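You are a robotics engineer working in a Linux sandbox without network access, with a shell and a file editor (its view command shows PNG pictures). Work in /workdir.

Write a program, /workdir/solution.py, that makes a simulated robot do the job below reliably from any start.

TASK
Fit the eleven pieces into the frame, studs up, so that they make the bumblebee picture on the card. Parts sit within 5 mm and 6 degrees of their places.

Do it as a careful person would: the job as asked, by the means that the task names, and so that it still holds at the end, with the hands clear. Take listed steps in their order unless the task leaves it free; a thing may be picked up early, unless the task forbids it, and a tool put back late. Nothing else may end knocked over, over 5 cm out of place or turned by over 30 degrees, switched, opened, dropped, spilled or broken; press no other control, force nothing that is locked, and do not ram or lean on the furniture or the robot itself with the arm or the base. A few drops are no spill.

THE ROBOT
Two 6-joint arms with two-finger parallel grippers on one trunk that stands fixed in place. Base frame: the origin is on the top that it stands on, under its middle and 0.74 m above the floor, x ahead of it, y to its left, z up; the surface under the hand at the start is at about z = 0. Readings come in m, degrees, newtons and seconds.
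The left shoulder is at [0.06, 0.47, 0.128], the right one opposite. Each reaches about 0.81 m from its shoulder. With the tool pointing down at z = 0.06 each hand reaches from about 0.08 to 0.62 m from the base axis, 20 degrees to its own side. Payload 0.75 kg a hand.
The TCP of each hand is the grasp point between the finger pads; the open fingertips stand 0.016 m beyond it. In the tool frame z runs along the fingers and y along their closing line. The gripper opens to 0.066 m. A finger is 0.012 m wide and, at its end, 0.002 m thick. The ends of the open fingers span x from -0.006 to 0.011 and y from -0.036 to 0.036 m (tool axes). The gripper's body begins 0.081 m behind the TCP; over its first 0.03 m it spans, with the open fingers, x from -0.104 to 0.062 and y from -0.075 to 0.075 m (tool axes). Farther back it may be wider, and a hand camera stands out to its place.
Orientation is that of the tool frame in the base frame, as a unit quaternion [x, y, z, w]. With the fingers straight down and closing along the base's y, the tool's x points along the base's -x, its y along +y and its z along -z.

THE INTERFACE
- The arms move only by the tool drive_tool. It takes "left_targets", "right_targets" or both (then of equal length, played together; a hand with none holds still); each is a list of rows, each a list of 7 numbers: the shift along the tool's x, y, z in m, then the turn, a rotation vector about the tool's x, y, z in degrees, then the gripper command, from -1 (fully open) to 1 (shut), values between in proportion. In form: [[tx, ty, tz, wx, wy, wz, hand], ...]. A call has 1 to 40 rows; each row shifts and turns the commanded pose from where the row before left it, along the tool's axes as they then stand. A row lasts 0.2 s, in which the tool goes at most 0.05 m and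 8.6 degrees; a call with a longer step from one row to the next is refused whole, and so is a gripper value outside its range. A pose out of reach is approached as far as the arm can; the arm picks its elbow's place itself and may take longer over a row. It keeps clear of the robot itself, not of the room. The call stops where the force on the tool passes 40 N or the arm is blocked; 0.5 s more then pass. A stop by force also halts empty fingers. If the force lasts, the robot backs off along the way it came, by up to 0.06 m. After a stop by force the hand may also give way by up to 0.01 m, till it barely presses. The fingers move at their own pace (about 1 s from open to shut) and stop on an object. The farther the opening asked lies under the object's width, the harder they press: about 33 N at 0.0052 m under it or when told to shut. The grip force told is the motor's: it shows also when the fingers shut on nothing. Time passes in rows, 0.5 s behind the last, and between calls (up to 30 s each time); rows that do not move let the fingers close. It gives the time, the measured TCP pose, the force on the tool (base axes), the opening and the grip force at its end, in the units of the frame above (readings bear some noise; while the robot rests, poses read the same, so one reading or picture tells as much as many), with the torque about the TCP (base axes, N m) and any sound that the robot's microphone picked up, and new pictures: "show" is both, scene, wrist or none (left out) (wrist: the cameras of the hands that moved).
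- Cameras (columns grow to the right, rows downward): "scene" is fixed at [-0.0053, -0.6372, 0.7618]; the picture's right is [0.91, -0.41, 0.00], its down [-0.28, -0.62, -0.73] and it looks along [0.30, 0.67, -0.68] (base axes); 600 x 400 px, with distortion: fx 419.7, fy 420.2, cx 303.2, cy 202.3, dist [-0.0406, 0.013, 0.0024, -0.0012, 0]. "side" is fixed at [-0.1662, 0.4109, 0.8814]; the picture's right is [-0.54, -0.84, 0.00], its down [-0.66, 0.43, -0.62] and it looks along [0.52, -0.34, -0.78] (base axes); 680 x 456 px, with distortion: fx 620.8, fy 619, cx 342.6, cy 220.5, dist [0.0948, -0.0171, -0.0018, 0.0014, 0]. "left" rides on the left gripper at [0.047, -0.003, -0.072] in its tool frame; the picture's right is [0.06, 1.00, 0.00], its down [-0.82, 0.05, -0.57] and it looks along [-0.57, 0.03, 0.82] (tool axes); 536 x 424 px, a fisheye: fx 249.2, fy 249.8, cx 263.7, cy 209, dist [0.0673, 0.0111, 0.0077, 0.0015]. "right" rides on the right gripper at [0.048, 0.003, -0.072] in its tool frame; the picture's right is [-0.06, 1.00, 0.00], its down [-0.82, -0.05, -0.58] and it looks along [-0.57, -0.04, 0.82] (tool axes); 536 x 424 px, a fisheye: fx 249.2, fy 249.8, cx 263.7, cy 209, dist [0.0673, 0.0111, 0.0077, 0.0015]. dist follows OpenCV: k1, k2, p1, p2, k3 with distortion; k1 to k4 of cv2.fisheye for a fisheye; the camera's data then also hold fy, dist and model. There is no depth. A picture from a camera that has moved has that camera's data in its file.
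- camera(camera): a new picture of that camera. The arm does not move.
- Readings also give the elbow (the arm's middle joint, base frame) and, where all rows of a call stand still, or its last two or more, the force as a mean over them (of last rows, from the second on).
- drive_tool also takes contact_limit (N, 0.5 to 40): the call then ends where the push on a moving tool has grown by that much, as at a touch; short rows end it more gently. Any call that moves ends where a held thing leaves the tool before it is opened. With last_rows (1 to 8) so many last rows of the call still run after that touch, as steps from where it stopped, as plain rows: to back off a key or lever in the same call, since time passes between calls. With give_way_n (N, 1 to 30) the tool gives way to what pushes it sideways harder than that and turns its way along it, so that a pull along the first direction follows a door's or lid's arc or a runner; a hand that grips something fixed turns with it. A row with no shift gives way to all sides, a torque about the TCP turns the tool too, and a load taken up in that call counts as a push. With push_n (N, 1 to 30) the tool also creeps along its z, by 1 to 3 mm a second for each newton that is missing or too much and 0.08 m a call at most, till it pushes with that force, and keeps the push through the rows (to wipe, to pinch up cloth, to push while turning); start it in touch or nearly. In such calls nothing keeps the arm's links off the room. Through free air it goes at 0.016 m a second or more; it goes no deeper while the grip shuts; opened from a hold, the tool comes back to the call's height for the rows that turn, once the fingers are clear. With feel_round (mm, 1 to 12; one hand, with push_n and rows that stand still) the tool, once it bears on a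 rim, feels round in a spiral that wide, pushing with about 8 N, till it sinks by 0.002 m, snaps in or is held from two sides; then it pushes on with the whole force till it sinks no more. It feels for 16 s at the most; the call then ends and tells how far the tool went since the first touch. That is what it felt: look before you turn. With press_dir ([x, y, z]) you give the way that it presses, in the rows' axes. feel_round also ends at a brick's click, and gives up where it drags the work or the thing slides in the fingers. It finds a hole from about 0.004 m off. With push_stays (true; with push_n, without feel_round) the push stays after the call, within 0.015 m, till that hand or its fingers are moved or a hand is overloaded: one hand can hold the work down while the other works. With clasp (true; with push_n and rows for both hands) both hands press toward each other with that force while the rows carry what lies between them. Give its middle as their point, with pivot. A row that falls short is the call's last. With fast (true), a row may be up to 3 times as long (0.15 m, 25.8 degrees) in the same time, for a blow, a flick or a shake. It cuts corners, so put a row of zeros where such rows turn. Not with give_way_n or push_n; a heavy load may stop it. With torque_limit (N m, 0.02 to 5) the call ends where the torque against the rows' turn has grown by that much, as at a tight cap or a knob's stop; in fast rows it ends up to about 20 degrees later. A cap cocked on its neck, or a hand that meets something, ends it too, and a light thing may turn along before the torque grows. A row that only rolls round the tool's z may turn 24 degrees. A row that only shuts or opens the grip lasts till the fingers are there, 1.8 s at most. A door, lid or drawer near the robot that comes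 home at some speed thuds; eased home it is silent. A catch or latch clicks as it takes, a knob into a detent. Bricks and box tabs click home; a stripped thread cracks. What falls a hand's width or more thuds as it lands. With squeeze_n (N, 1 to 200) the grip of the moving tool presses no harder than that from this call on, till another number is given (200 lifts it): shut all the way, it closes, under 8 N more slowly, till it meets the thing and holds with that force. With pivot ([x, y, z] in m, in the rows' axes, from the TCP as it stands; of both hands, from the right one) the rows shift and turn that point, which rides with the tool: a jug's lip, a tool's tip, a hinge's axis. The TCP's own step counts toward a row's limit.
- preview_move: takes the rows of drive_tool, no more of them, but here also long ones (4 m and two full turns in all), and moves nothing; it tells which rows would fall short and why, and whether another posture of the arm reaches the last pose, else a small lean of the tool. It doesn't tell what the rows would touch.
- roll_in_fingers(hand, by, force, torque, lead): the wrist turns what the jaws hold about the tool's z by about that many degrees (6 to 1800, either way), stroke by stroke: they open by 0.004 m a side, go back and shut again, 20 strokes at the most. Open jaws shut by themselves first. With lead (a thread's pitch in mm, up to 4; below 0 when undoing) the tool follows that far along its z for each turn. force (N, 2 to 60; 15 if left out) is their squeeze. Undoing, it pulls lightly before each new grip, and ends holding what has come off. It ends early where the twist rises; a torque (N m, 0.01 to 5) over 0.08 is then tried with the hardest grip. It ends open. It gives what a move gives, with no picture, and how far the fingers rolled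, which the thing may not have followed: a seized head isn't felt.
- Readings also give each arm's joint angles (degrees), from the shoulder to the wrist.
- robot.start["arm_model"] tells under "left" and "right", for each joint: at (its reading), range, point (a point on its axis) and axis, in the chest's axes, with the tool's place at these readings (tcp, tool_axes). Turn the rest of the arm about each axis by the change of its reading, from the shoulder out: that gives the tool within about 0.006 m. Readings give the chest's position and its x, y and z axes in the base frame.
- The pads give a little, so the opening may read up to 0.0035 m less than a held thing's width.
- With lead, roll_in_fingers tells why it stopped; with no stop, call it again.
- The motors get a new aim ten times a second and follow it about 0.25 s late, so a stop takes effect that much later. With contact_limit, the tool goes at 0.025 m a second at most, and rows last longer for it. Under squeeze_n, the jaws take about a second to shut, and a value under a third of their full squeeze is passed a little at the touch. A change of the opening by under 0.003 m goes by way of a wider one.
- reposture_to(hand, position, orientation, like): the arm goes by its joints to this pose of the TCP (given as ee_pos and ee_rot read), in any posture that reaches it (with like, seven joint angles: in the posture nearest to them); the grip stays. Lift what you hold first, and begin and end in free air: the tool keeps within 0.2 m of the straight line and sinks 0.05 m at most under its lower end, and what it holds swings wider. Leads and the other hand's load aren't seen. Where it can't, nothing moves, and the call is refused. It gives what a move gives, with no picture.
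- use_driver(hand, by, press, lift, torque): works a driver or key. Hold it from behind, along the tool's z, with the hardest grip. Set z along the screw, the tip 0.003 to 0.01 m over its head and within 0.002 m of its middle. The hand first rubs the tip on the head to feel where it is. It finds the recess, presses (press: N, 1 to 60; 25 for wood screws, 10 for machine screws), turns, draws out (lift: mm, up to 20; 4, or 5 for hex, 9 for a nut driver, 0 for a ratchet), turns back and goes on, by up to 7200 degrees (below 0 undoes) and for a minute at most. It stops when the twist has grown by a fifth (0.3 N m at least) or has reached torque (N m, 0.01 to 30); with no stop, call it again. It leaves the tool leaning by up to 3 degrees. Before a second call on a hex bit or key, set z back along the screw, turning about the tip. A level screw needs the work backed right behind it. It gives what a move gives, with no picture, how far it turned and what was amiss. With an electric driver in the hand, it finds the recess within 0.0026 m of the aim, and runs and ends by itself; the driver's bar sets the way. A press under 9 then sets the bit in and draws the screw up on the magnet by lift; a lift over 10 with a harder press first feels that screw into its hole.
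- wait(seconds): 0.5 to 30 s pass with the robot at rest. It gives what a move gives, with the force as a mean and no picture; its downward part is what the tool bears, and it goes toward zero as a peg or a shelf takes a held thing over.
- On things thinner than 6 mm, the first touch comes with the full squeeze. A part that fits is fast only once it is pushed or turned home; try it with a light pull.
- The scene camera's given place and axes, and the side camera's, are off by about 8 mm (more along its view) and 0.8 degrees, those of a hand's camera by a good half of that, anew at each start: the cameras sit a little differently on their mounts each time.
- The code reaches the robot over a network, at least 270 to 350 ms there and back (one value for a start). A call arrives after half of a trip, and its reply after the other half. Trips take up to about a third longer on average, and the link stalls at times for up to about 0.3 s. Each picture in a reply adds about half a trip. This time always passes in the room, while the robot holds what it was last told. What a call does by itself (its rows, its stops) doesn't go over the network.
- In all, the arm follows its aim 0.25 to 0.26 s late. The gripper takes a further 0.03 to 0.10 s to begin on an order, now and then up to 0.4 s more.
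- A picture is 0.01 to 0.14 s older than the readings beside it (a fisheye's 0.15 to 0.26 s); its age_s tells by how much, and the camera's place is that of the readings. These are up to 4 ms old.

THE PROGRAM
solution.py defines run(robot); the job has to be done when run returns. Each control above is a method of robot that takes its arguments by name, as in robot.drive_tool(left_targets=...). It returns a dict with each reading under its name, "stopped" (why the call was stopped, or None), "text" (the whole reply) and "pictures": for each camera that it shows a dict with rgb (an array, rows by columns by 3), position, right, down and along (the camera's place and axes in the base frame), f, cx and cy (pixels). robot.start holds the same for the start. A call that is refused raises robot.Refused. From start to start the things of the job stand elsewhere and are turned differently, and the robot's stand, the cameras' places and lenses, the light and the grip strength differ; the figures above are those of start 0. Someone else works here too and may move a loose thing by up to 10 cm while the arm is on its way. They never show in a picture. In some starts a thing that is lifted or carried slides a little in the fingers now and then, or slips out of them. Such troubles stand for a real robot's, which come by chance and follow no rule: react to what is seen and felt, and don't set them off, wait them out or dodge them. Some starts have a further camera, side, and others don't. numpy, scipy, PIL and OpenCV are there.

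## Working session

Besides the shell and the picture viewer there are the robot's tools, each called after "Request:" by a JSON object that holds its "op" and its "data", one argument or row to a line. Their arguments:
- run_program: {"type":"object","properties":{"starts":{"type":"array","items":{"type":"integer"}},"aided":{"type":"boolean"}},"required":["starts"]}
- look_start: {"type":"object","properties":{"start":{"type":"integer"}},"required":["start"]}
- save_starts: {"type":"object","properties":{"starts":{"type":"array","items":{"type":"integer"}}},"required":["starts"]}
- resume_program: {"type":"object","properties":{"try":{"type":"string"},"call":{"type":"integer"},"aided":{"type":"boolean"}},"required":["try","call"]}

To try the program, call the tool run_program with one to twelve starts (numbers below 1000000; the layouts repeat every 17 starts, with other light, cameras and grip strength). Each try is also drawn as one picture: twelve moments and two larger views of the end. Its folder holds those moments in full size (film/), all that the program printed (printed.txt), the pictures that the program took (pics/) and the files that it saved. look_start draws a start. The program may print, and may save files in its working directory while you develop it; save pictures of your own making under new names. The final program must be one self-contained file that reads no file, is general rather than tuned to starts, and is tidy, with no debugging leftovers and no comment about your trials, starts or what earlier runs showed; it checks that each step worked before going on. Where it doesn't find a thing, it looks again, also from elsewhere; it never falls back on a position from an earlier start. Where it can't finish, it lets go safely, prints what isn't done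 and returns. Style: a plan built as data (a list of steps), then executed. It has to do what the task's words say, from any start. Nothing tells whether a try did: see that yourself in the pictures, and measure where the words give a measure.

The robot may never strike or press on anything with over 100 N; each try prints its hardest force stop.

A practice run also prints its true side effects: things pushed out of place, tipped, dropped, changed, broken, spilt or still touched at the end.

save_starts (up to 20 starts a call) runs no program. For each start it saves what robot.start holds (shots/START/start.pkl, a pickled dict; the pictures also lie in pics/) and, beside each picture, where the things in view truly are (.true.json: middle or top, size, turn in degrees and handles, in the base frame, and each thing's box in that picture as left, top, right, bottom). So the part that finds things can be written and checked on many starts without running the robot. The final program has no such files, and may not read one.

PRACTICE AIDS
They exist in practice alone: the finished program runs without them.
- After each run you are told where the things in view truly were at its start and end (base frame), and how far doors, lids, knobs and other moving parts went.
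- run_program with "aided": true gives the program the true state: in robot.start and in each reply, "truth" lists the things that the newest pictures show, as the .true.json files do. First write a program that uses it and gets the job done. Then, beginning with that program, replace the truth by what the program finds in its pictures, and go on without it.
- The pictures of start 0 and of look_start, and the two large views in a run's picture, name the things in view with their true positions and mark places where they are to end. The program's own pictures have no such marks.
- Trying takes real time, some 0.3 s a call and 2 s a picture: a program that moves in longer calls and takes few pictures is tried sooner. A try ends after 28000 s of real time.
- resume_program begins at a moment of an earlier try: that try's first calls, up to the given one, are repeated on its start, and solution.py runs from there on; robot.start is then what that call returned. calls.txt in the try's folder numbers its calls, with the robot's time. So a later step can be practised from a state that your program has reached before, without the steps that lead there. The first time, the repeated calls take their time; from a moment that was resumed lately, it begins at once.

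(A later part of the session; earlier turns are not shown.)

Request:
{"op": "run_program", "data": {
  "starts": [24,26,28,29,31,32,17,19,25],
  "aided": true
}}

```text
start 24: the program ran to its end; ended at 730 s after 381 calls; force stops 0; side effects: none; picture: runs/011_start24/film.png
truly, at the start (base frame, m): mosaic frame middle [0.265, 0.005, 0.018], turned -90.0 degrees; hooked mosaic piece middle [0.479, 0.397, 0.009], turned 119.0 degrees; chunky mosaic piece middle [0.149, -0.179, 0.018], turned 54.0 degrees; square mosaic piece middle [0.129, 0.261, 0.018], turned -123.0 degrees; large corner mosaic piece middle [0.345, -0.32, 0.018], turned -90.0 degrees; long stepped mosaic piece middle [0.333, -0.459, 0.009], turned 17.0 degrees; pronged mosaic piece middle [0.245, 0.195, 0.018], turned -180.0 degrees; straight mosaic piece middle [0.217, -0.332, 0.018], turned -142.0 degrees; short stepped mosaic piece middle [0.236, -0.239, 0.018], turned -81.0 degrees; small corner mosaic piece middle [0.339, 0.23, 0.018], turned 107.0 degrees; branched mosaic piece middle [0.245, 0.325, 0.018], turned -90.0 degrees; notched mosaic piece middle [0.162, 0.332, 0.018], turned 177.0 degrees; red t-shirt middle [0.215, 0.699, 0.024], its own corners (two of the hem, then the upper outer ends) [[0.245, 0.706, 0.001], [0.223, 0.718, 0.001], [0.166, 0.675, 0.001], [0.231, 0.779, 0.007]], the middle of its top edge [0.216, 0.638, 0.01], 23% lying open
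truly, at the end (base frame, m): mosaic frame middle [0.265, 0.005, 0.018], turned -90.0 degrees; hooked mosaic piece middle [0.299, 0.076, 0.026], turned -89.0 degrees; chunky mosaic piece middle [0.3, 0.053, 0.026], turned -90.0 degrees; square mosaic piece middle [0.313, 0.005, 0.026], turned -90.0 degrees; large corner mosaic piece middle [0.3, -0.055, 0.026], turned -91.0 degrees; long stepped mosaic piece middle [0.289, -0.019, 0.026], turned -90.0 degrees; pronged mosaic piece middle [0.253, -0.067, 0.026], turned -90.0 degrees; straight mosaic piece middle [0.252, 0.051, 0.026], turned -89.0 degrees; short stepped mosaic piece middle [0.241, -0.008, 0.026], turned -90.0 degrees; small corner mosaic piece middle [0.217, 0.076, 0.026], turned -89.0 degrees; branched mosaic piece middle [0.217, 0.028, 0.026], turned -90.0 degrees; notched mosaic piece middle [0.217, -0.056, 0.026], turned -90.0 degrees; red t-shirt middle [0.215, 0.699, 0.024], its own corners (two of the hem, then the upper outer ends) [[0.245, 0.706, 0.001], [0.223, 0.718, 0.001], [0.166, 0.675, 0.001], [0.231, 0.779, 0.007]], the middle of its top edge [0.216, 0.638, 0.01], 23% lying open; teal t-shirt middle [-0.028, 0.708, 0.028], its own corners (two of the hem, then the upper outer ends) [[-0.063, 0.746, 0.002], [-0.003, 0.733, 0.002], [0.014, 0.773, 0.011], [-0.094, 0.686, 0.001]], the middle of its top edge [-0.002, 0.652, 0.015], 20% lying open
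Trouble: the notched piece is not where it was seen before.
Trouble: staged drop.
Trouble: staged drop.
Trouble: staged drop.
All eleven pieces lie in their places.
t=730 pics 110

start 26: the program ran to its end; ended at 729 s after 357 calls; force stops 0; side effects: none; picture: runs/011_start26/film.png
truly, at the start (base frame, m): mosaic frame middle [0.315, 0.005, 0.018], turned -90.0 degrees; hooked mosaic piece middle [0.317, 0.325, 0.018], turned 15.0 degrees; chunky mosaic piece middle [0.271, -0.161, 0.018], turned 91.0 degrees; square mosaic piece middle [0.174, 0.208, 0.018], turned -126.0 degrees; large corner mosaic piece middle [0.395, -0.32, 0.018], turned -90.0 degrees; long stepped mosaic piece middle [0.029, -0.157, 0.009], turned 64.0 degrees; pronged mosaic piece middle [0.326, 0.188, 0.018], turned 143.0 degrees; straight mosaic piece middle [0.382, -0.205, 0.018], turned 64.0 degrees; short stepped mosaic piece middle [0.277, -0.275, 0.018], turned -91.0 degrees; small corner mosaic piece middle [0.42, 0.27, 0.018], turned -167.0 degrees; branched mosaic piece middle [0.173, 0.066, 0.018], turned -78.0 degrees; notched mosaic piece middle [0.204, 0.296, 0.018], turned 174.0 degrees; grey project board middle [0.295, 0.005, 0.007], turned -90.0 degrees; picture card middle [0.572, 0.011, 0.133], turned -89.0 degrees; red t-shirt middle [0.265, 0.699, 0.024], its own corners (two of the hem, then the upper outer ends) [[0.295, 0.706, 0.001], [0.273, 0.718, 0.001], [0.216, 0.675, 0.001], [0.281, 0.779, 0.007]], the middle of its top edge [0.266, 0.638, 0.01], 23% lying open
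truly, at the end (base frame, m): mosaic frame middle [0.315, 0.005, 0.018], turned -90.0 degrees; hooked mosaic piece middle [0.35, 0.076, 0.026], turned -90.0 degrees; chunky mosaic piece middle [0.351, 0.052, 0.026], turned -90.0 degrees; square mosaic piece middle [0.362, 0.005, 0.026], turned -90.0 degrees; large corner mosaic piece middle [0.351, -0.054, 0.026], turned -90.0 degrees; long stepped mosaic piece middle [0.339, -0.019, 0.026], turned -90.0 degrees; pronged mosaic piece middle [0.303, -0.066, 0.026], turned -90.0 degrees; straight mosaic piece middle [0.303, 0.053, 0.026], turned -90.0 degrees; short stepped mosaic piece middle [0.292, -0.007, 0.026], turned -89.0 degrees; small corner mosaic piece middle [0.267, 0.076, 0.026], turned -89.0 degrees; branched mosaic piece middle [0.268, 0.028, 0.026], turned -90.0 degrees; notched mosaic piece middle [0.267, -0.055, 0.026], turned -89.0 degrees; red t-shirt middle [0.265, 0.699, 0.024], its own corners (two of the hem, then the upper outer ends) [[0.295, 0.706, 0.001], [0.273, 0.718, 0.001], [0.216, 0.675, 0.001], [0.281, 0.779, 0.007]], the middle of its top edge [0.266, 0.638, 0.01], 23% lying open; teal t-shirt middle [0.022, 0.708, 0.028], its own corners (two of the hem, then the upper outer ends) [[-0.013, 0.746, 0.002], [0.047, 0.733, 0.002], [0.064, 0.773, 0.011], [-0.044, 0.686, 0.001]], the middle of its top edge [0.048, 0.652, 0.015], 20% lying open
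Trouble: the pronged piece is not where it was seen before.
Trouble: staged drop.
Trouble: staged drop.
Trouble: staged drop.
All eleven pieces lie in their places.
t=729 pics 99

start 28: the program ran to its end; ended at 717 s after 379 calls; force stops 0; side effects: none; picture: runs/011_start28/film.png
truly, at the start (base frame, m): mosaic frame middle [0.303, -0.009, 0.018], turned -93.0 degrees; hooked mosaic piece middle [0.425, 0.299, 0.018], turned 43.0 degrees; chunky mosaic piece middle [0.444, -0.058, 0.018], turned 158.0 degrees; square mosaic piece middle [0.122, 0.027, 0.009], turned 15.0 degrees; large corner mosaic piece middle [0.388, -0.286, 0.018], turned -28.0 degrees; long stepped mosaic piece middle [0.251, -0.245, 0.018], turned -173.0 degrees; pronged mosaic piece middle [0.317, 0.218, 0.018], turned -78.0 degrees; straight mosaic piece middle [0.568, -0.302, 0.009], turned 90.0 degrees; short stepped mosaic piece middle [0.118, -0.17, 0.009], turned -5.0 degrees; small corner mosaic piece middle [0.414, 0.208, 0.018], turned -148.0 degrees; branched mosaic piece middle [0.544, 0.334, 0.009], turned -110.0 degrees; notched mosaic piece middle [0.264, 0.339, 0.018], turned 135.0 degrees; grey project board middle [0.345, 0.005, 0.007], turned -90.0 degrees; picture card middle [0.63, 0.005, 0.133], turned -90.0 degrees
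truly, at the end (base frame, m): mosaic frame middle [0.303, -0.009, 0.018], turned -93.0 degrees; hooked mosaic piece middle [0.342, 0.06, 0.026], turned -94.0 degrees; chunky mosaic piece middle [0.341, 0.036, 0.026], turned -93.0 degrees; square mosaic piece middle [0.349, -0.011, 0.026], turned -93.0 degrees; large corner mosaic piece middle [0.335, -0.071, 0.026], turned -93.0 degrees; long stepped mosaic piece middle [0.325, -0.034, 0.026], turned -93.0 degrees; pronged mosaic piece middle [0.286, -0.08, 0.026], turned -93.0 degrees; straight mosaic piece middle [0.293, 0.039, 0.026], turned -93.0 degrees; short stepped mosaic piece middle [0.278, -0.02, 0.026], turned -93.0 degrees; small corner mosaic piece middle [0.259, 0.064, 0.026], turned -93.0 degrees; branched mosaic piece middle [0.257, 0.016, 0.026], turned -93.0 degrees; notched mosaic piece middle [0.252, -0.067, 0.026], turned -93.0 degrees; red t-shirt middle [0.315, 0.699, 0.024], its own corners (two of the hem, then the upper outer ends) [[0.345, 0.706, 0.001], [0.323, 0.718, 0.001], [0.266, 0.676, 0.001], [0.331, 0.779, 0.007]], the middle of its top edge [0.316, 0.638, 0.01], 23% lying open; teal t-shirt middle [0.072, 0.708, 0.028], its own corners (two of the hem, then the upper outer ends) [[0.037, 0.747, 0.002], [0.097, 0.733, 0.002], [0.113, 0.773, 0.011], [0.006, 0.686, 0.001]], the middle of its top edge [0.098, 0.652, 0.015], 20% lying open
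Trouble: staged drop.
Trouble: staged drop.
Trouble: the straight piece does not show.
Trouble: the square piece is not where it was seen before.
Trouble: staged drop.
All eleven pieces lie in their places.
t=716 pics 108

start 29: the program ran to its end; ended at 906 s after 457 calls; force stops 0; side effects: none; picture: runs/011_start29/film.png
truly, at the start (base frame, m): mosaic frame middle [0.338, 0.038, 0.018], turned 7.0 degrees; hooked mosaic piece middle [0.431, 0.314, 0.018], turned 174.0 degrees; chunky mosaic piece middle [0.114, -0.158, 0.009], turned 54.0 degrees; square mosaic piece middle [0.248, 0.208, 0.018], turned -113.0 degrees; large corner mosaic piece middle [0.417, -0.288, 0.018], turned -77.0 degrees; long stepped mosaic piece middle [0.257, -0.199, 0.018], turned 101.0 degrees; pronged mosaic piece middle [0.361, 0.217, 0.018], turned 20.0 degrees; straight mosaic piece middle [0.319, -0.318, 0.018], turned -45.0 degrees; short stepped mosaic piece middle [0.33, -0.206, 0.018], turned -87.0 degrees; small corner mosaic piece middle [0.533, 0.362, 0.009], turned -78.0 degrees; branched mosaic piece middle [0.329, 0.347, 0.018], turned 89.0 degrees; notched mosaic piece middle [0.094, 0.323, 0.009], turned 91.0 degrees; grey project board middle [0.345, 0.005, 0.007], turned -90.0 degrees
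truly, at the end (base frame, m): mosaic frame middle [0.337, 0.038, 0.018], turned 7.0 degrees; hooked mosaic piece middle [0.263, 0.063, 0.026], turned 7.0 degrees; chunky mosaic piece middle [0.286, 0.066, 0.026], turned 7.0 degrees; square mosaic piece middle [0.332, 0.084, 0.026], turned 7.0 degrees; large corner mosaic piece middle [0.393, 0.08, 0.026], turned 7.0 degrees; long stepped mosaic piece middle [0.358, 0.064, 0.026], turned 7.0 degrees; pronged mosaic piece middle [0.411, 0.034, 0.026], turned 7.0 degrees; straight mosaic piece middle [0.293, 0.019, 0.026], turned 7.0 degrees; short stepped mosaic piece middle [0.353, 0.015, 0.026], turned 7.0 degrees; small corner mosaic piece middle [0.273, -0.019, 0.026], turned 7.0 degrees; branched mosaic piece middle [0.321, -0.013, 0.026], turned 7.0 degrees; notched mosaic piece middle [0.404, -0.003, 0.026], turned 7.0 degrees; red t-shirt middle [0.315, 0.699, 0.024], its own corners (two of the hem, then the upper outer ends) [[0.345, 0.706, 0.001], [0.323, 0.718, 0.001], [0.266, 0.675, 0.001], [0.331, 0.779, 0.007]], the middle of its top edge [0.316, 0.638, 0.01], 23% lying open; teal t-shirt middle [0.072, 0.708, 0.028], its own corners (two of the hem, then the upper outer ends) [[0.037, 0.746, 0.002], [0.097, 0.733, 0.002], [0.114, 0.773, 0.011], [0.006, 0.686, 0.001]], the middle of its top edge [0.098, 0.652, 0.015], 20% lying open
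Trouble: staged drop.
Trouble: staged drop.
Trouble: staged drop.
Trouble: the square piece is not where it was seen before.
Trouble: staged drop.
All eleven pieces lie in their places.
t=905 pics 128

start 31: the program ran to its end; ended at 2290 s after 1085 calls; force stops 0; side effects: none; picture: runs/011_start31/film.png
truly, at the start (base frame, m): mosaic frame middle [0.404, 0.034, 0.018], turned -88.0 degrees; hooked mosaic piece middle [0.506, 0.461, 0.009], turned 123.0 degrees; chunky mosaic piece middle [0.126, -0.186, 0.009], turned -153.0 degrees; square mosaic piece middle [0.454, 0.35, 0.018], turned 62.0 degrees; large corner mosaic piece middle [0.386, -0.311, 0.018], turned -124.0 degrees; long stepped mosaic piece middle [0.599, -0.34, 0.009], turned -132.0 degrees; pronged mosaic piece middle [0.351, 0.332, 0.018], turned -11.0 degrees; straight mosaic piece middle [0.452, -0.129, 0.018], turned -151.0 degrees; short stepped mosaic piece middle [0.241, -0.325, 0.018], turned 8.0 degrees; small corner mosaic piece middle [0.248, 0.082, 0.018], turned 179.0 degrees; branched mosaic piece middle [0.241, 0.25, 0.018], turned -171.0 degrees; notched mosaic piece middle [0.24, 0.33, 0.018], turned 90.0 degrees; grey project board middle [0.345, 0.005, 0.007], turned -90.0 degrees; picture card middle [0.627, 0.014, 0.133], turned -89.0 degrees
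truly, at the end (base frame, m): mosaic frame middle [0.404, 0.034, 0.018], turned -88.0 degrees; hooked mosaic piece middle [0.437, 0.107, 0.026], turned -88.0 degrees; chunky mosaic piece middle [0.439, 0.083, 0.026], turned -88.0 degrees; square mosaic piece middle [0.51, 0.052, 0.022], turned -89.0 degrees; large corner mosaic piece middle [0.441, -0.024, 0.026], turned -88.0 degrees; long stepped mosaic piece middle [0.428, 0.011, 0.026], turned -88.0 degrees; pronged mosaic piece middle [0.393, -0.038, 0.026], turned -88.0 degrees; straight mosaic piece middle [0.39, 0.082, 0.026], turned -88.0 degrees; short stepped mosaic piece middle [0.38, 0.022, 0.026], turned -88.0 degrees; small corner mosaic piece middle [0.354, 0.105, 0.026], turned -88.0 degrees; branched mosaic piece middle [0.356, 0.058, 0.026], turned -88.0 degrees; notched mosaic piece middle [0.357, -0.027, 0.026], turned -88.0 degrees; red t-shirt middle [0.315, 0.699, 0.024], its own corners (two of the hem, then the upper outer ends) [[0.345, 0.706, 0.001], [0.323, 0.718, 0.001], [0.266, 0.676, 0.001], [0.331, 0.779, 0.007]], the middle of its top edge [0.316, 0.638, 0.01], 23% lying open; teal t-shirt middle [0.072, 0.708, 0.028], its own corners (two of the hem, then the upper outer ends) [[0.037, 0.747, 0.002], [0.097, 0.733, 0.002], [0.113, 0.773, 0.011], [0.006, 0.686, 0.001]], the middle of its top edge [0.098, 0.652, 0.015], 20% lying open
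Trouble: staged drop.
Trouble: the fingers have no room beside the straight piece.
Trouble: the straight piece is not where it was seen before.
Trouble: staged drop.
Trouble: staged drop.
Trouble: the square piece is nowhere to be seen.
Trouble: the square piece is nowhere to be seen.
Trouble: the square piece is nowhere to be seen.
Trouble: the square piece is nowhere to be seen.
Trouble: the square piece is nowhere to be seen.
Trouble: the square piece is nowhere to be seen.
Trouble: the square piece is nowhere to be seen.
Trouble: the square piece is nowhere to be seen.
Trouble: the square piece is nowhere to be seen.
Trouble: the square piece is nowhere to be seen.
Trouble: the square piece is nowhere to be seen.
Trouble: staged drop.
Trouble: the square piece is nowhere to be seen.
Trouble: the square piece is nowhere to be seen.
Trouble: the square piece is nowhere to be seen.
Trouble: the square piece is nowhere to be seen.
Not done: not seen in place: square piece.
t=2290 pics 403

start 32: the program ran to its end; ended at 3586 s after 1671 calls; force stops 1, the hardest at 41 N; side effects: none; picture: runs/011_start32/film.png
truly, at the start (base frame, m): mosaic frame middle [0.375, 0.021, 0.018], turned 94.0 degrees; hooked mosaic piece middle [0.436, 0.263, 0.018], turned 3.0 degrees; chunky mosaic piece middle [0.149, 0.058, 0.009], turned -1.0 degrees; square mosaic piece middle [0.219, 0.054, 0.018], turned -179.0 degrees; large corner mosaic piece middle [0.582, -0.348, 0.009], turned 160.0 degrees; long stepped mosaic piece middle [0.25, -0.338, 0.018], turned 112.0 degrees; pronged mosaic piece middle [0.345, 0.195, 0.018], turned 180.0 degrees; straight mosaic piece middle [0.441, -0.238, 0.018], turned 164.0 degrees; short stepped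 mosaic piece middle [0.354, -0.227, 0.018], turned -89.0 degrees; small corner mosaic piece middle [0.525, 0.284, 0.009], turned -140.0 degrees; branched mosaic piece middle [0.306, 0.34, 0.018], turned -55.0 degrees; notched mosaic piece middle [0.244, 0.208, 0.018], turned 4.0 degrees; grey project board middle [0.345, 0.005, 0.007], turned -90.0 degrees; picture card middle [0.63, 0.005, 0.133], turned -90.0 degrees
truly, at the end (base frame, m): mosaic frame middle [0.376, 0.022, 0.018], turned 94.0 degrees; hooked mosaic piece middle [0.346, -0.052, 0.026], turned 95.0 degrees; chunky mosaic piece middle [0.344, -0.028, 0.026], turned 93.0 degrees; square mosaic piece middle [0.271, 0.0, 0.033], turned -58.0 degrees; large corner mosaic piece middle [0.339, 0.078, 0.026], turned 95.0 degrees; long stepped mosaic piece middle [0.353, 0.044, 0.026], turned 95.0 degrees; pronged mosaic piece middle [0.385, 0.094, 0.026], turned 94.0 degrees; straight mosaic piece middle [0.393, -0.026, 0.026], turned 93.0 degrees; short stepped mosaic piece middle [0.401, 0.036, 0.026], turned 94.0 degrees; small corner mosaic piece middle [0.429, -0.046, 0.026], turned 93.0 degrees; branched mosaic piece middle [0.427, 0.002, 0.026], turned 94.0 degrees; notched mosaic piece middle [0.421, 0.086, 0.026], turned 94.0 degrees; red t-shirt middle [0.315, 0.699, 0.024], its own corners (two of the hem, then the upper outer ends) [[0.345, 0.706, 0.001], [0.323, 0.718, 0.001], [0.266, 0.675, 0.001], [0.331, 0.779, 0.007]], the middle of its top edge [0.316, 0.638, 0.01], 23% lying open; teal t-shirt middle [0.072, 0.708, 0.028], its own corners (two of the hem, then the upper outer ends) [[0.037, 0.746, 0.002], [0.097, 0.733, 0.002], [0.114, 0.773, 0.011], [0.006, 0.686, 0.001]], the middle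 of its top edge [0.098, 0.652, 0.015], 20% lying open
Trouble: the left arm did not get there: stopped in row 5 (left hand): the held thing left the tool; the commanded pose is now the measured one.
Trouble: staged drop.
Trouble: staged drop.
Trouble: the straight piece does not show.
Trouble: the straight piece does not show.
Trouble: the straight piece does not show.
Trouble: the straight piece is nowhere to be seen.
Trouble: the straight piece does not show.
Trouble: the straight piece does not show.
Trouble: the straight piece does not show.
Trouble: the straight piece does not show.
Trouble: the straight piece does not show.
Trouble: the straight piece does not show.
Trouble: the straight piece does not show.
Trouble: the right arm did not get there: stopped in row 7 (right hand): the force on the tool passed its limit at 41 N (the readings are from after the stop); the commanded pose is now the measured one.
Trouble: the large corner piece is not where it was seen before.
Trouble: the left arm did not get there: stopped in row 19 (left hand): the held thing left the tool; the commanded pose is now the measured one.
Trouble: the square piece is nowhere to be seen.
Trouble: the square piece is nowhere to be seen.
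Trouble: the square piece is nowhere to be seen.
Trouble: the square piece is nowhere to be seen.
Trouble: the square piece is nowhere to be seen.
Trouble: the square piece is nowhere to be seen.
Trouble: the square piece is nowhere to be seen.
Trouble: the square piece is nowhere to be seen.
Trouble: the square piece is nowhere to be seen.
Trouble: the square piece is nowhere to be seen.
Trouble: the square piece is nowhere to be seen.
Trouble: the square piece is nowhere to be seen.
Trouble: the square piece is nowhere to be seen.
Trouble: the square piece is nowhere to be seen.
Trouble: the square piece is nowhere to be seen.
Not done: not seen in place: square piece.
t=3586 pics 589

start 17: the program ran to its end; ended at 802 s after 407 calls; force stops 0; side effects: none; picture: runs/011_start17/film.png
truly, at the start (base frame, m): mosaic frame middle [0.365, 0.005, 0.018], turned -90.0 degrees; hooked mosaic piece middle [0.226, 0.236, 0.018], turned 14.0 degrees; chunky mosaic piece middle [0.357, -0.158, 0.018], turned -91.0 degrees; square mosaic piece middle [0.221, 0.091, 0.018], turned -86.0 degrees; large corner mosaic piece middle [0.445, -0.32, 0.018], turned -90.0 degrees; long stepped mosaic piece middle [0.298, -0.328, 0.018], turned 23.0 degrees; pronged mosaic piece middle [0.311, 0.236, 0.018], turned -25.0 degrees; straight mosaic piece middle [0.241, -0.184, 0.018], turned 115.0 degrees; short stepped mosaic piece middle [0.154, -0.125, 0.009], turned 27.0 degrees; small corner mosaic piece middle [0.429, 0.357, 0.018], turned -172.0 degrees; branched mosaic piece middle [0.435, 0.193, 0.018], turned 11.0 degrees; notched mosaic piece middle [0.326, 0.347, 0.018], turned 66.0 degrees; red t-shirt middle [0.315, 0.699, 0.024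], its own corners (two of the hem, then the upper outer ends) [[0.345, 0.706, 0.001], [0.323, 0.718, 0.001], [0.266, 0.675, 0.001], [0.331, 0.779, 0.007]], the middle of its top edge [0.316, 0.638, 0.01], 23% lying open
truly, at the end (base frame, m): mosaic frame middle [0.365, 0.005, 0.018], turned -90.0 degrees; hooked mosaic piece middle [0.401, 0.077, 0.026], turned -91.0 degrees; chunky mosaic piece middle [0.401, 0.053, 0.026], turned -90.0 degrees; square mosaic piece middle [0.412, 0.004, 0.026], turned -90.0 degrees; large corner mosaic piece middle [0.401, -0.055, 0.026], turned -90.0 degrees; long stepped mosaic piece middle [0.389, -0.02, 0.026], turned -90.0 degrees; pronged mosaic piece middle [0.353, -0.067, 0.026], turned -90.0 degrees; straight mosaic piece middle [0.352, 0.052, 0.026], turned -90.0 degrees; short stepped mosaic piece middle [0.341, -0.008, 0.026], turned -89.0 degrees; small corner mosaic piece middle [0.317, 0.075, 0.026], turned -90.0 degrees; branched mosaic piece middle [0.317, 0.028, 0.026], turned -90.0 degrees; notched mosaic piece middle [0.317, -0.056, 0.026], turned -90.0 degrees; red t-shirt middle [0.315, 0.699, 0.024], its own corners (two of the hem, then the upper outer ends) [[0.345, 0.706, 0.001], [0.323, 0.718, 0.001], [0.266, 0.675, 0.001], [0.331, 0.779, 0.007]], the middle of its top edge [0.316, 0.638, 0.01], 23% lying open; teal t-shirt middle [0.072, 0.708, 0.028], its own corners (two of the hem, then the upper outer ends) [[0.037, 0.746, 0.002], [0.097, 0.733, 0.002], [0.114, 0.773, 0.011], [0.006, 0.686, 0.001]], the middle of its top edge [0.098, 0.652, 0.015], 20% lying open
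Trouble: staged drop.
Trouble: something is in the way of the pronged piece.
Trouble: staged drop.
Trouble: staged drop.
Trouble: staged drop.
All eleven pieces lie in their places.
t=802 pics 111

start 19: the program ran to its end; ended at 14020 s after 6929 calls; force stops 4, the hardest at 45 N; side effects: none; picture: runs/011_start19/film.png
truly, at the start (base frame, m): mosaic frame middle [0.33, 0.017, 0.018], turned 85.0 degrees; hooked mosaic piece middle [0.507, 0.389, 0.009], turned -168.0 degrees; chunky mosaic piece middle [-0.001, -0.223, 0.009], turned -89.0 degrees; square mosaic piece middle [0.075, 0.077, 0.009], turned -128.0 degrees; large corner mosaic piece middle [0.325, -0.289, 0.018], turned 87.0 degrees; long stepped mosaic piece middle [0.213, -0.197, 0.018], turned 107.0 degrees; pronged mosaic piece middle [0.246, 0.198, 0.018], turned 98.0 degrees; straight mosaic piece middle [0.426, -0.264, 0.018], turned 87.0 degrees; short stepped mosaic piece middle [0.336, -0.193, 0.018], turned -38.0 degrees; small corner mosaic piece middle [0.376, 0.181, 0.018], turned 175.0 degrees; branched mosaic piece middle [0.487, 0.281, 0.009], turned 96.0 degrees; notched mosaic piece middle [0.092, 0.289, 0.009], turned -55.0 degrees; grey project board middle [0.295, 0.005, 0.007], turned -90.0 degrees; picture card middle [0.58, 0.005, 0.133], turned -90.0 degrees
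truly, at the end (base frame, m): mosaic frame middle [0.357, -0.002, 0.018], turned 95.0 degrees; hooked mosaic piece middle [0.327, -0.076, 0.026], turned 94.0 degrees; chunky mosaic piece middle [0.41, -0.15, 0.018], turned 91.0 degrees; square mosaic piece middle [0.31, -0.004, 0.026], turned 94.0 degrees; large corner mosaic piece middle [0.318, 0.056, 0.026], turned 95.0 degrees; long stepped mosaic piece middle [0.359, 0.0, 0.026], turned 94.0 degrees; pronged mosaic piece middle [0.365, 0.072, 0.026], turned 95.0 degrees; straight mosaic piece middle [0.373, -0.047, 0.026], turned 93.0 degrees; short stepped mosaic piece middle [0.287, 0.142, 0.018], turned 3.0 degrees; small corner mosaic piece middle [0.41, -0.068, 0.026], turned 93.0 degrees; branched mosaic piece middle [0.253, -0.102, 0.018], turned -85.0 degrees; notched mosaic piece middle [0.401, 0.063, 0.026], turned 95.0 degrees; red t-shirt middle [0.265, 0.699, 0.024], its own corners (two of the hem, then the upper outer ends) [[0.295, 0.706, 0.001], [0.273, 0.718, 0.001], [0.216, 0.675, 0.001], [0.281, 0.779, 0.007]], the middle of its top edge [0.266, 0.638, 0.01], 23% lying open; teal t-shirt middle [0.022, 0.708, 0.028], its own corners (two of the hem, then the upper outer ends) [[-0.013, 0.746, 0.002], [0.047, 0.733, 0.002], [0.064, 0.773, 0.011], [-0.044, 0.686, 0.001]], the middle of its top edge [0.048, 0.652, 0.015], 20% lying open
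Trouble: the square piece does not go in.
Trouble: the small corner piece does not go in.
Trouble: the small corner piece does not go in.
Trouble: the straight piece does not go in.
Trouble: the chunky piece is not where it was seen before.
Trouble: the chunky piece does not go in.
Trouble: the right arm did not get there: stopped in row 1 (right hand): the force on the tool passed its limit at 40 N (the readings are from after the stop); the commanded pose is now the measured one.
Trouble: the chunky piece does not go in.
Trouble: the chunky piece does not go in.
Trouble: the chunky piece does not go in.
Trouble: the chunky piece does not show.
Trouble: the chunky piece does not go in.
Trouble: the chunky piece does not go in.
Trouble: the right arm did not get there: stopped in row 1 (right hand): the force on the tool passed its limit at 40 N (the readings are from after the stop); the commanded pose is now the measured one.
Trouble: the chunky piece does not go in.
Trouble: the chunky piece is not where it was seen before.
Trouble: the right arm did not get there: stopped in row 1 (right hand): the force on the tool passed its limit at 40 N (the readings are from after the stop); the commanded pose is now the measured one.
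Trouble: the chunky piece does not go in.
Trouble: staged drop.
Trouble: the hooked piece is not where it was seen before.
Trouble: the hooked piece does not go in.
Trouble: the large corner piece is not where it was seen before.
Trouble: the short stepped piece does not go in.
Trouble: the short stepped piece does not go in.
Trouble: the short stepped piece does not go in.
Trouble: the short stepped piece does not go in.
Trouble: the straight piece is not where it was seen before.
Trouble: the straight piece does not go in.
Trouble: the straight piece does not go in.
Trouble: the long stepped piece is nowhere to be seen.
Trouble: the long stepped piece is nowhere to be seen.
Trouble: the long stepped piece is nowhere to be seen.
Trouble: the long stepped piece is nowhere to be seen.
Trouble: the chunky piece does not go in.
Trouble: the chunky piece does not go in.
Trouble: the chunky piece does not go in.
Trouble: the chunky piece does not go in.
Trouble: the branched piece does not show.
Trouble: the branched piece does not show.
Trouble: the branched piece does not show.
Trouble: the branched piece does not show.
Not done: not seen in place: chunky piece, long stepped piece, short stepped piece, branched piece.
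t=14020 pics 1857

start 25: the program ran to its end; ended at 1980 s after 889 calls; force stops 0; side effects: none; picture: runs/011_start25/film.png
truly, at the start (base frame, m): mosaic frame middle [0.304, 0.01, 0.018], turned 167.0 degrees; hooked mosaic piece middle [0.383, 0.295, 0.018], turned -114.0 degrees; chunky mosaic piece middle [0.047, -0.141, 0.009], turned 40.0 degrees; square mosaic piece middle [0.108, -0.045, 0.009], turned -6.0 degrees; large corner mosaic piece middle [0.489, -0.415, 0.009], turned 118.0 degrees; long stepped mosaic piece middle [0.1, -0.328, 0.009], turned -136.0 degrees; pronged mosaic piece middle [0.18, 0.242, 0.018], turned -80.0 degrees; straight mosaic piece middle [0.243, -0.156, 0.018], turned 11.0 degrees; short stepped mosaic piece middle [0.299, -0.297, 0.018], turned -94.0 degrees; small corner mosaic piece middle [0.4, 0.19, 0.018], turned 0.0 degrees; branched mosaic piece middle [0.28, 0.342, 0.018], turned -67.0 degrees; notched mosaic piece middle [0.072, 0.281, 0.009], turned 5.0 degrees; grey project board middle [0.295, 0.005, 0.007], turned -90.0 degrees; picture card middle [0.58, 0.005, 0.133], turned -90.0 degrees
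truly, at the end (base frame, m): mosaic frame middle [0.304, 0.01, 0.018], turned 167.0 degrees; hooked mosaic piece middle [0.366, -0.04, 0.026], turned 167.0 degrees; chunky mosaic piece middle [0.343, -0.034, 0.026], turned 167.0 degrees; square mosaic piece middle [0.294, -0.036, 0.026], turned 167.0 degrees; large corner mosaic piece middle [0.237, -0.011, 0.026], turned 166.0 degrees; long stepped mosaic piece middle [0.275, -0.007, 0.026], turned 167.0 degrees; pronged mosaic piece middle [0.236, 0.039, 0.026], turned 168.0 degrees; straight mosaic piece middle [0.352, 0.013, 0.026], turned 167.0 degrees; short stepped mosaic piece middle [0.297, 0.037, 0.026], turned 168.0 degrees; small corner mosaic piece middle [0.384, 0.042, 0.026], turned 167.0 degrees; branched mosaic piece middle [0.338, 0.052, 0.026], turned 167.0 degrees; notched mosaic piece middle [0.256, 0.071, 0.026], turned 167.0 degrees; red t-shirt middle [0.265, 0.699, 0.024], its own corners (two of the hem, then the upper outer ends) [[0.295, 0.706, 0.001], [0.273, 0.718, 0.001], [0.216, 0.676, 0.001], [0.281, 0.779, 0.007]], the middle of its top edge [0.266, 0.638, 0.01], 23% lying open; teal t-shirt middle [0.022, 0.708, 0.028], its own corners (two of the hem, then the upper outer ends) [[-0.013, 0.746, 0.002], [0.047, 0.733, 0.002], [0.063, 0.773, 0.011], [-0.044, 0.686, 0.001]], the middle of its top edge [0.048, 0.652, 0.015], 20% lying open
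Trouble: the branched piece is not where it was seen before.
Trouble: staged drop.
Trouble: staged drop.
Trouble: staged drop.
Trouble: the square piece is nowhere to be seen.
Trouble: the square piece is nowhere to be seen.
Trouble: the square piece is nowhere to be seen.
Trouble: the square piece is nowhere to be seen.
Trouble: the square piece is nowhere to be seen.
Trouble: the square piece does not show.
Trouble: the square piece is nowhere to be seen.
Trouble: the square piece does not show.
Trouble: the square piece is nowhere to be seen.
Trouble: the square piece does not show.
Trouble: the square piece does not show.
Trouble: staged drop.
All eleven pieces lie in their places.
t=1980 pics 315
```

```bash
cd /workdir
grep -n "PLAN\|TROUBLE\|NUDGE\|NOGRIP\|FAULT" runs/011_start19/trace.txt | head -30 | cut -c1-200
```

```text
1:   0.0 FAULTS {np.str_('G'): ('route', 0.77), np.str_('P'): ('at', np.float64(14.0), np.float64(2.0), 60, -3), np.str_('B'): ('at', np.float64(6.0), np.float64(6.0), 22, 0), 'H': ('at', -4, 4, 12.5,
2:  28.1 PLAN N left w23 at [  0. -12.] tilt 10 lean 0 cost 0.0 open 41 card 34 from [ 90. 290.   3. -54.   0.] home
10:  63.6 TROUBLE the left arm did not get there: stopped in row 16 (left hand): the held thing left the tool; the commanded pose is now the measured one
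13:  66.3 PLAN N left w23 at [  0. -12.] tilt -10 lean 0 cost 0.0 open 41 card 76 from [173. 185.  10.  10.   0.] home
32: 108.0 PLAN P left w47 at [0. 0.] tilt -0 lean 0 cost 0.0 open 65 card 130 from [244. 198.  11.  98.   0.] home
44: 136.1 TROUBLE staged drop
47: 143.6 PLAN P left w47 at [0. 0.] tilt -0 lean 0 cost 0.0 open 65 card 94 from [336. 116.  32. 105.   0.] home
51: 151.3 TROUBLE the pronged piece is not where it was seen before
53: 155.1 PLAN P left w47 at [0. 0.] tilt -0 lean 0 cost 0.0 open 65 card 154 from [341. 118.  32. 105.  23.] home
77: 210.1 PLAN O right w47 at [0. 0.] tilt 20 lean 0 cost 0.0 open 65 card 135 from [ 337. -189.    6.  -38.    0.] home
96: 270.8 PLAN B left w47 at [-12.   0.] tilt 30 lean 0 cost 0.0 open 65 card 55 from [484. 282.   0.  95.   0.] home
108: 315.6 TROUBLE staged drop
110: 320.8 TROUBLE the left arm did not get there: stopped in row 6 (left hand): the held thing left the tool; the commanded pose is now the measured one
113: 327.9 PLAN B right w23 at [-12.  12.] tilt 20 lean 0 cost 0.2 open 41 card 128 from [297.  -7.  33.  55.  41.] home
121: 362.9 TROUBLE the right arm did not get there: stopped in row 7 (right hand): the held thing left the tool; the commanded pose is now the measured one
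145: 483.8 TROUBLE the branched piece is nowhere to be seen
168: 596.1 TROUBLE the branched piece is nowhere to be seen
191: 709.9 TROUBLE the branched piece is nowhere to be seen
214: 821.5 TROUBLE the branched piece is nowhere to be seen
237: 933.5 TROUBLE the branched piece is nowhere to be seen
260:1046.0 TROUBLE the branched piece is nowhere to be seen
283:1159.3 TROUBLE the branched piece is nowhere to be seen
306:1273.0 TROUBLE the branched piece is nowhere to be seen
329:1389.7 TROUBLE the branched piece is nowhere to be seen
352:1505.5 TROUBLE the branched piece is nowhere to be seen
354:1510.9 PLAN O left w47 at [12. 12.] tilt 10 lean 0 cost 0.0 open 65 card 75 from [283.  35.  18.  69.   1.] home
388:1595.3 TROUBLE the short stepped piece does not go in
397:1627.8 PLAN O left w47 at [0. 0.] tilt 10 lean 0 cost 0.0 open 65 card 105 from [298. 181.  10.   0.   0.] home
431:1707.7 TROUBLE the short stepped piece does not go in
440:1734.0 PLAN O left w47 at [0. 0.] tilt -10 lean 0 cost 0.0 open 65 card 150 from [299. 182.  11.  -0.   0.] home
```

```bash
cd /workdir && ls && wc -l src/*.py
```

```text
__pycache__
bias.py
build.py
cam0.py
colours.pkl
design.py
dev.py
digest.py
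find0.pkl
find1.pkl
fing0.py
fing1.py
fingdata.pkl
k0.pkl
k1.pkl
keep.pkl
kin0.py
mont.py
o0.txt
o1.txt
old
p.out
pics
replay.py
runs
shots
solution.py
src
start0
t1.pkl
t1.py
t10.py
t11.py
t12.py
t13.py
t14.py
t15.py
t16.py
t17.py
t18.py
t19.py
t2.py
t20.py
t21.py
t22.py
t23.py
t3.py
t4.py
t5.py
t6.py
t7.py
t8.py
t9.py
tab.py
tracer.py
view
wrap.py
  122 src/10_base.py
  169 src/20_shapes.py
  289 src/30_vision.py
   50 src/40_search.py
  221 src/50_arm.py
  184 src/60_scene.py
  195 src/70_plan.py
  307 src/80_job.py
 1537 total
```

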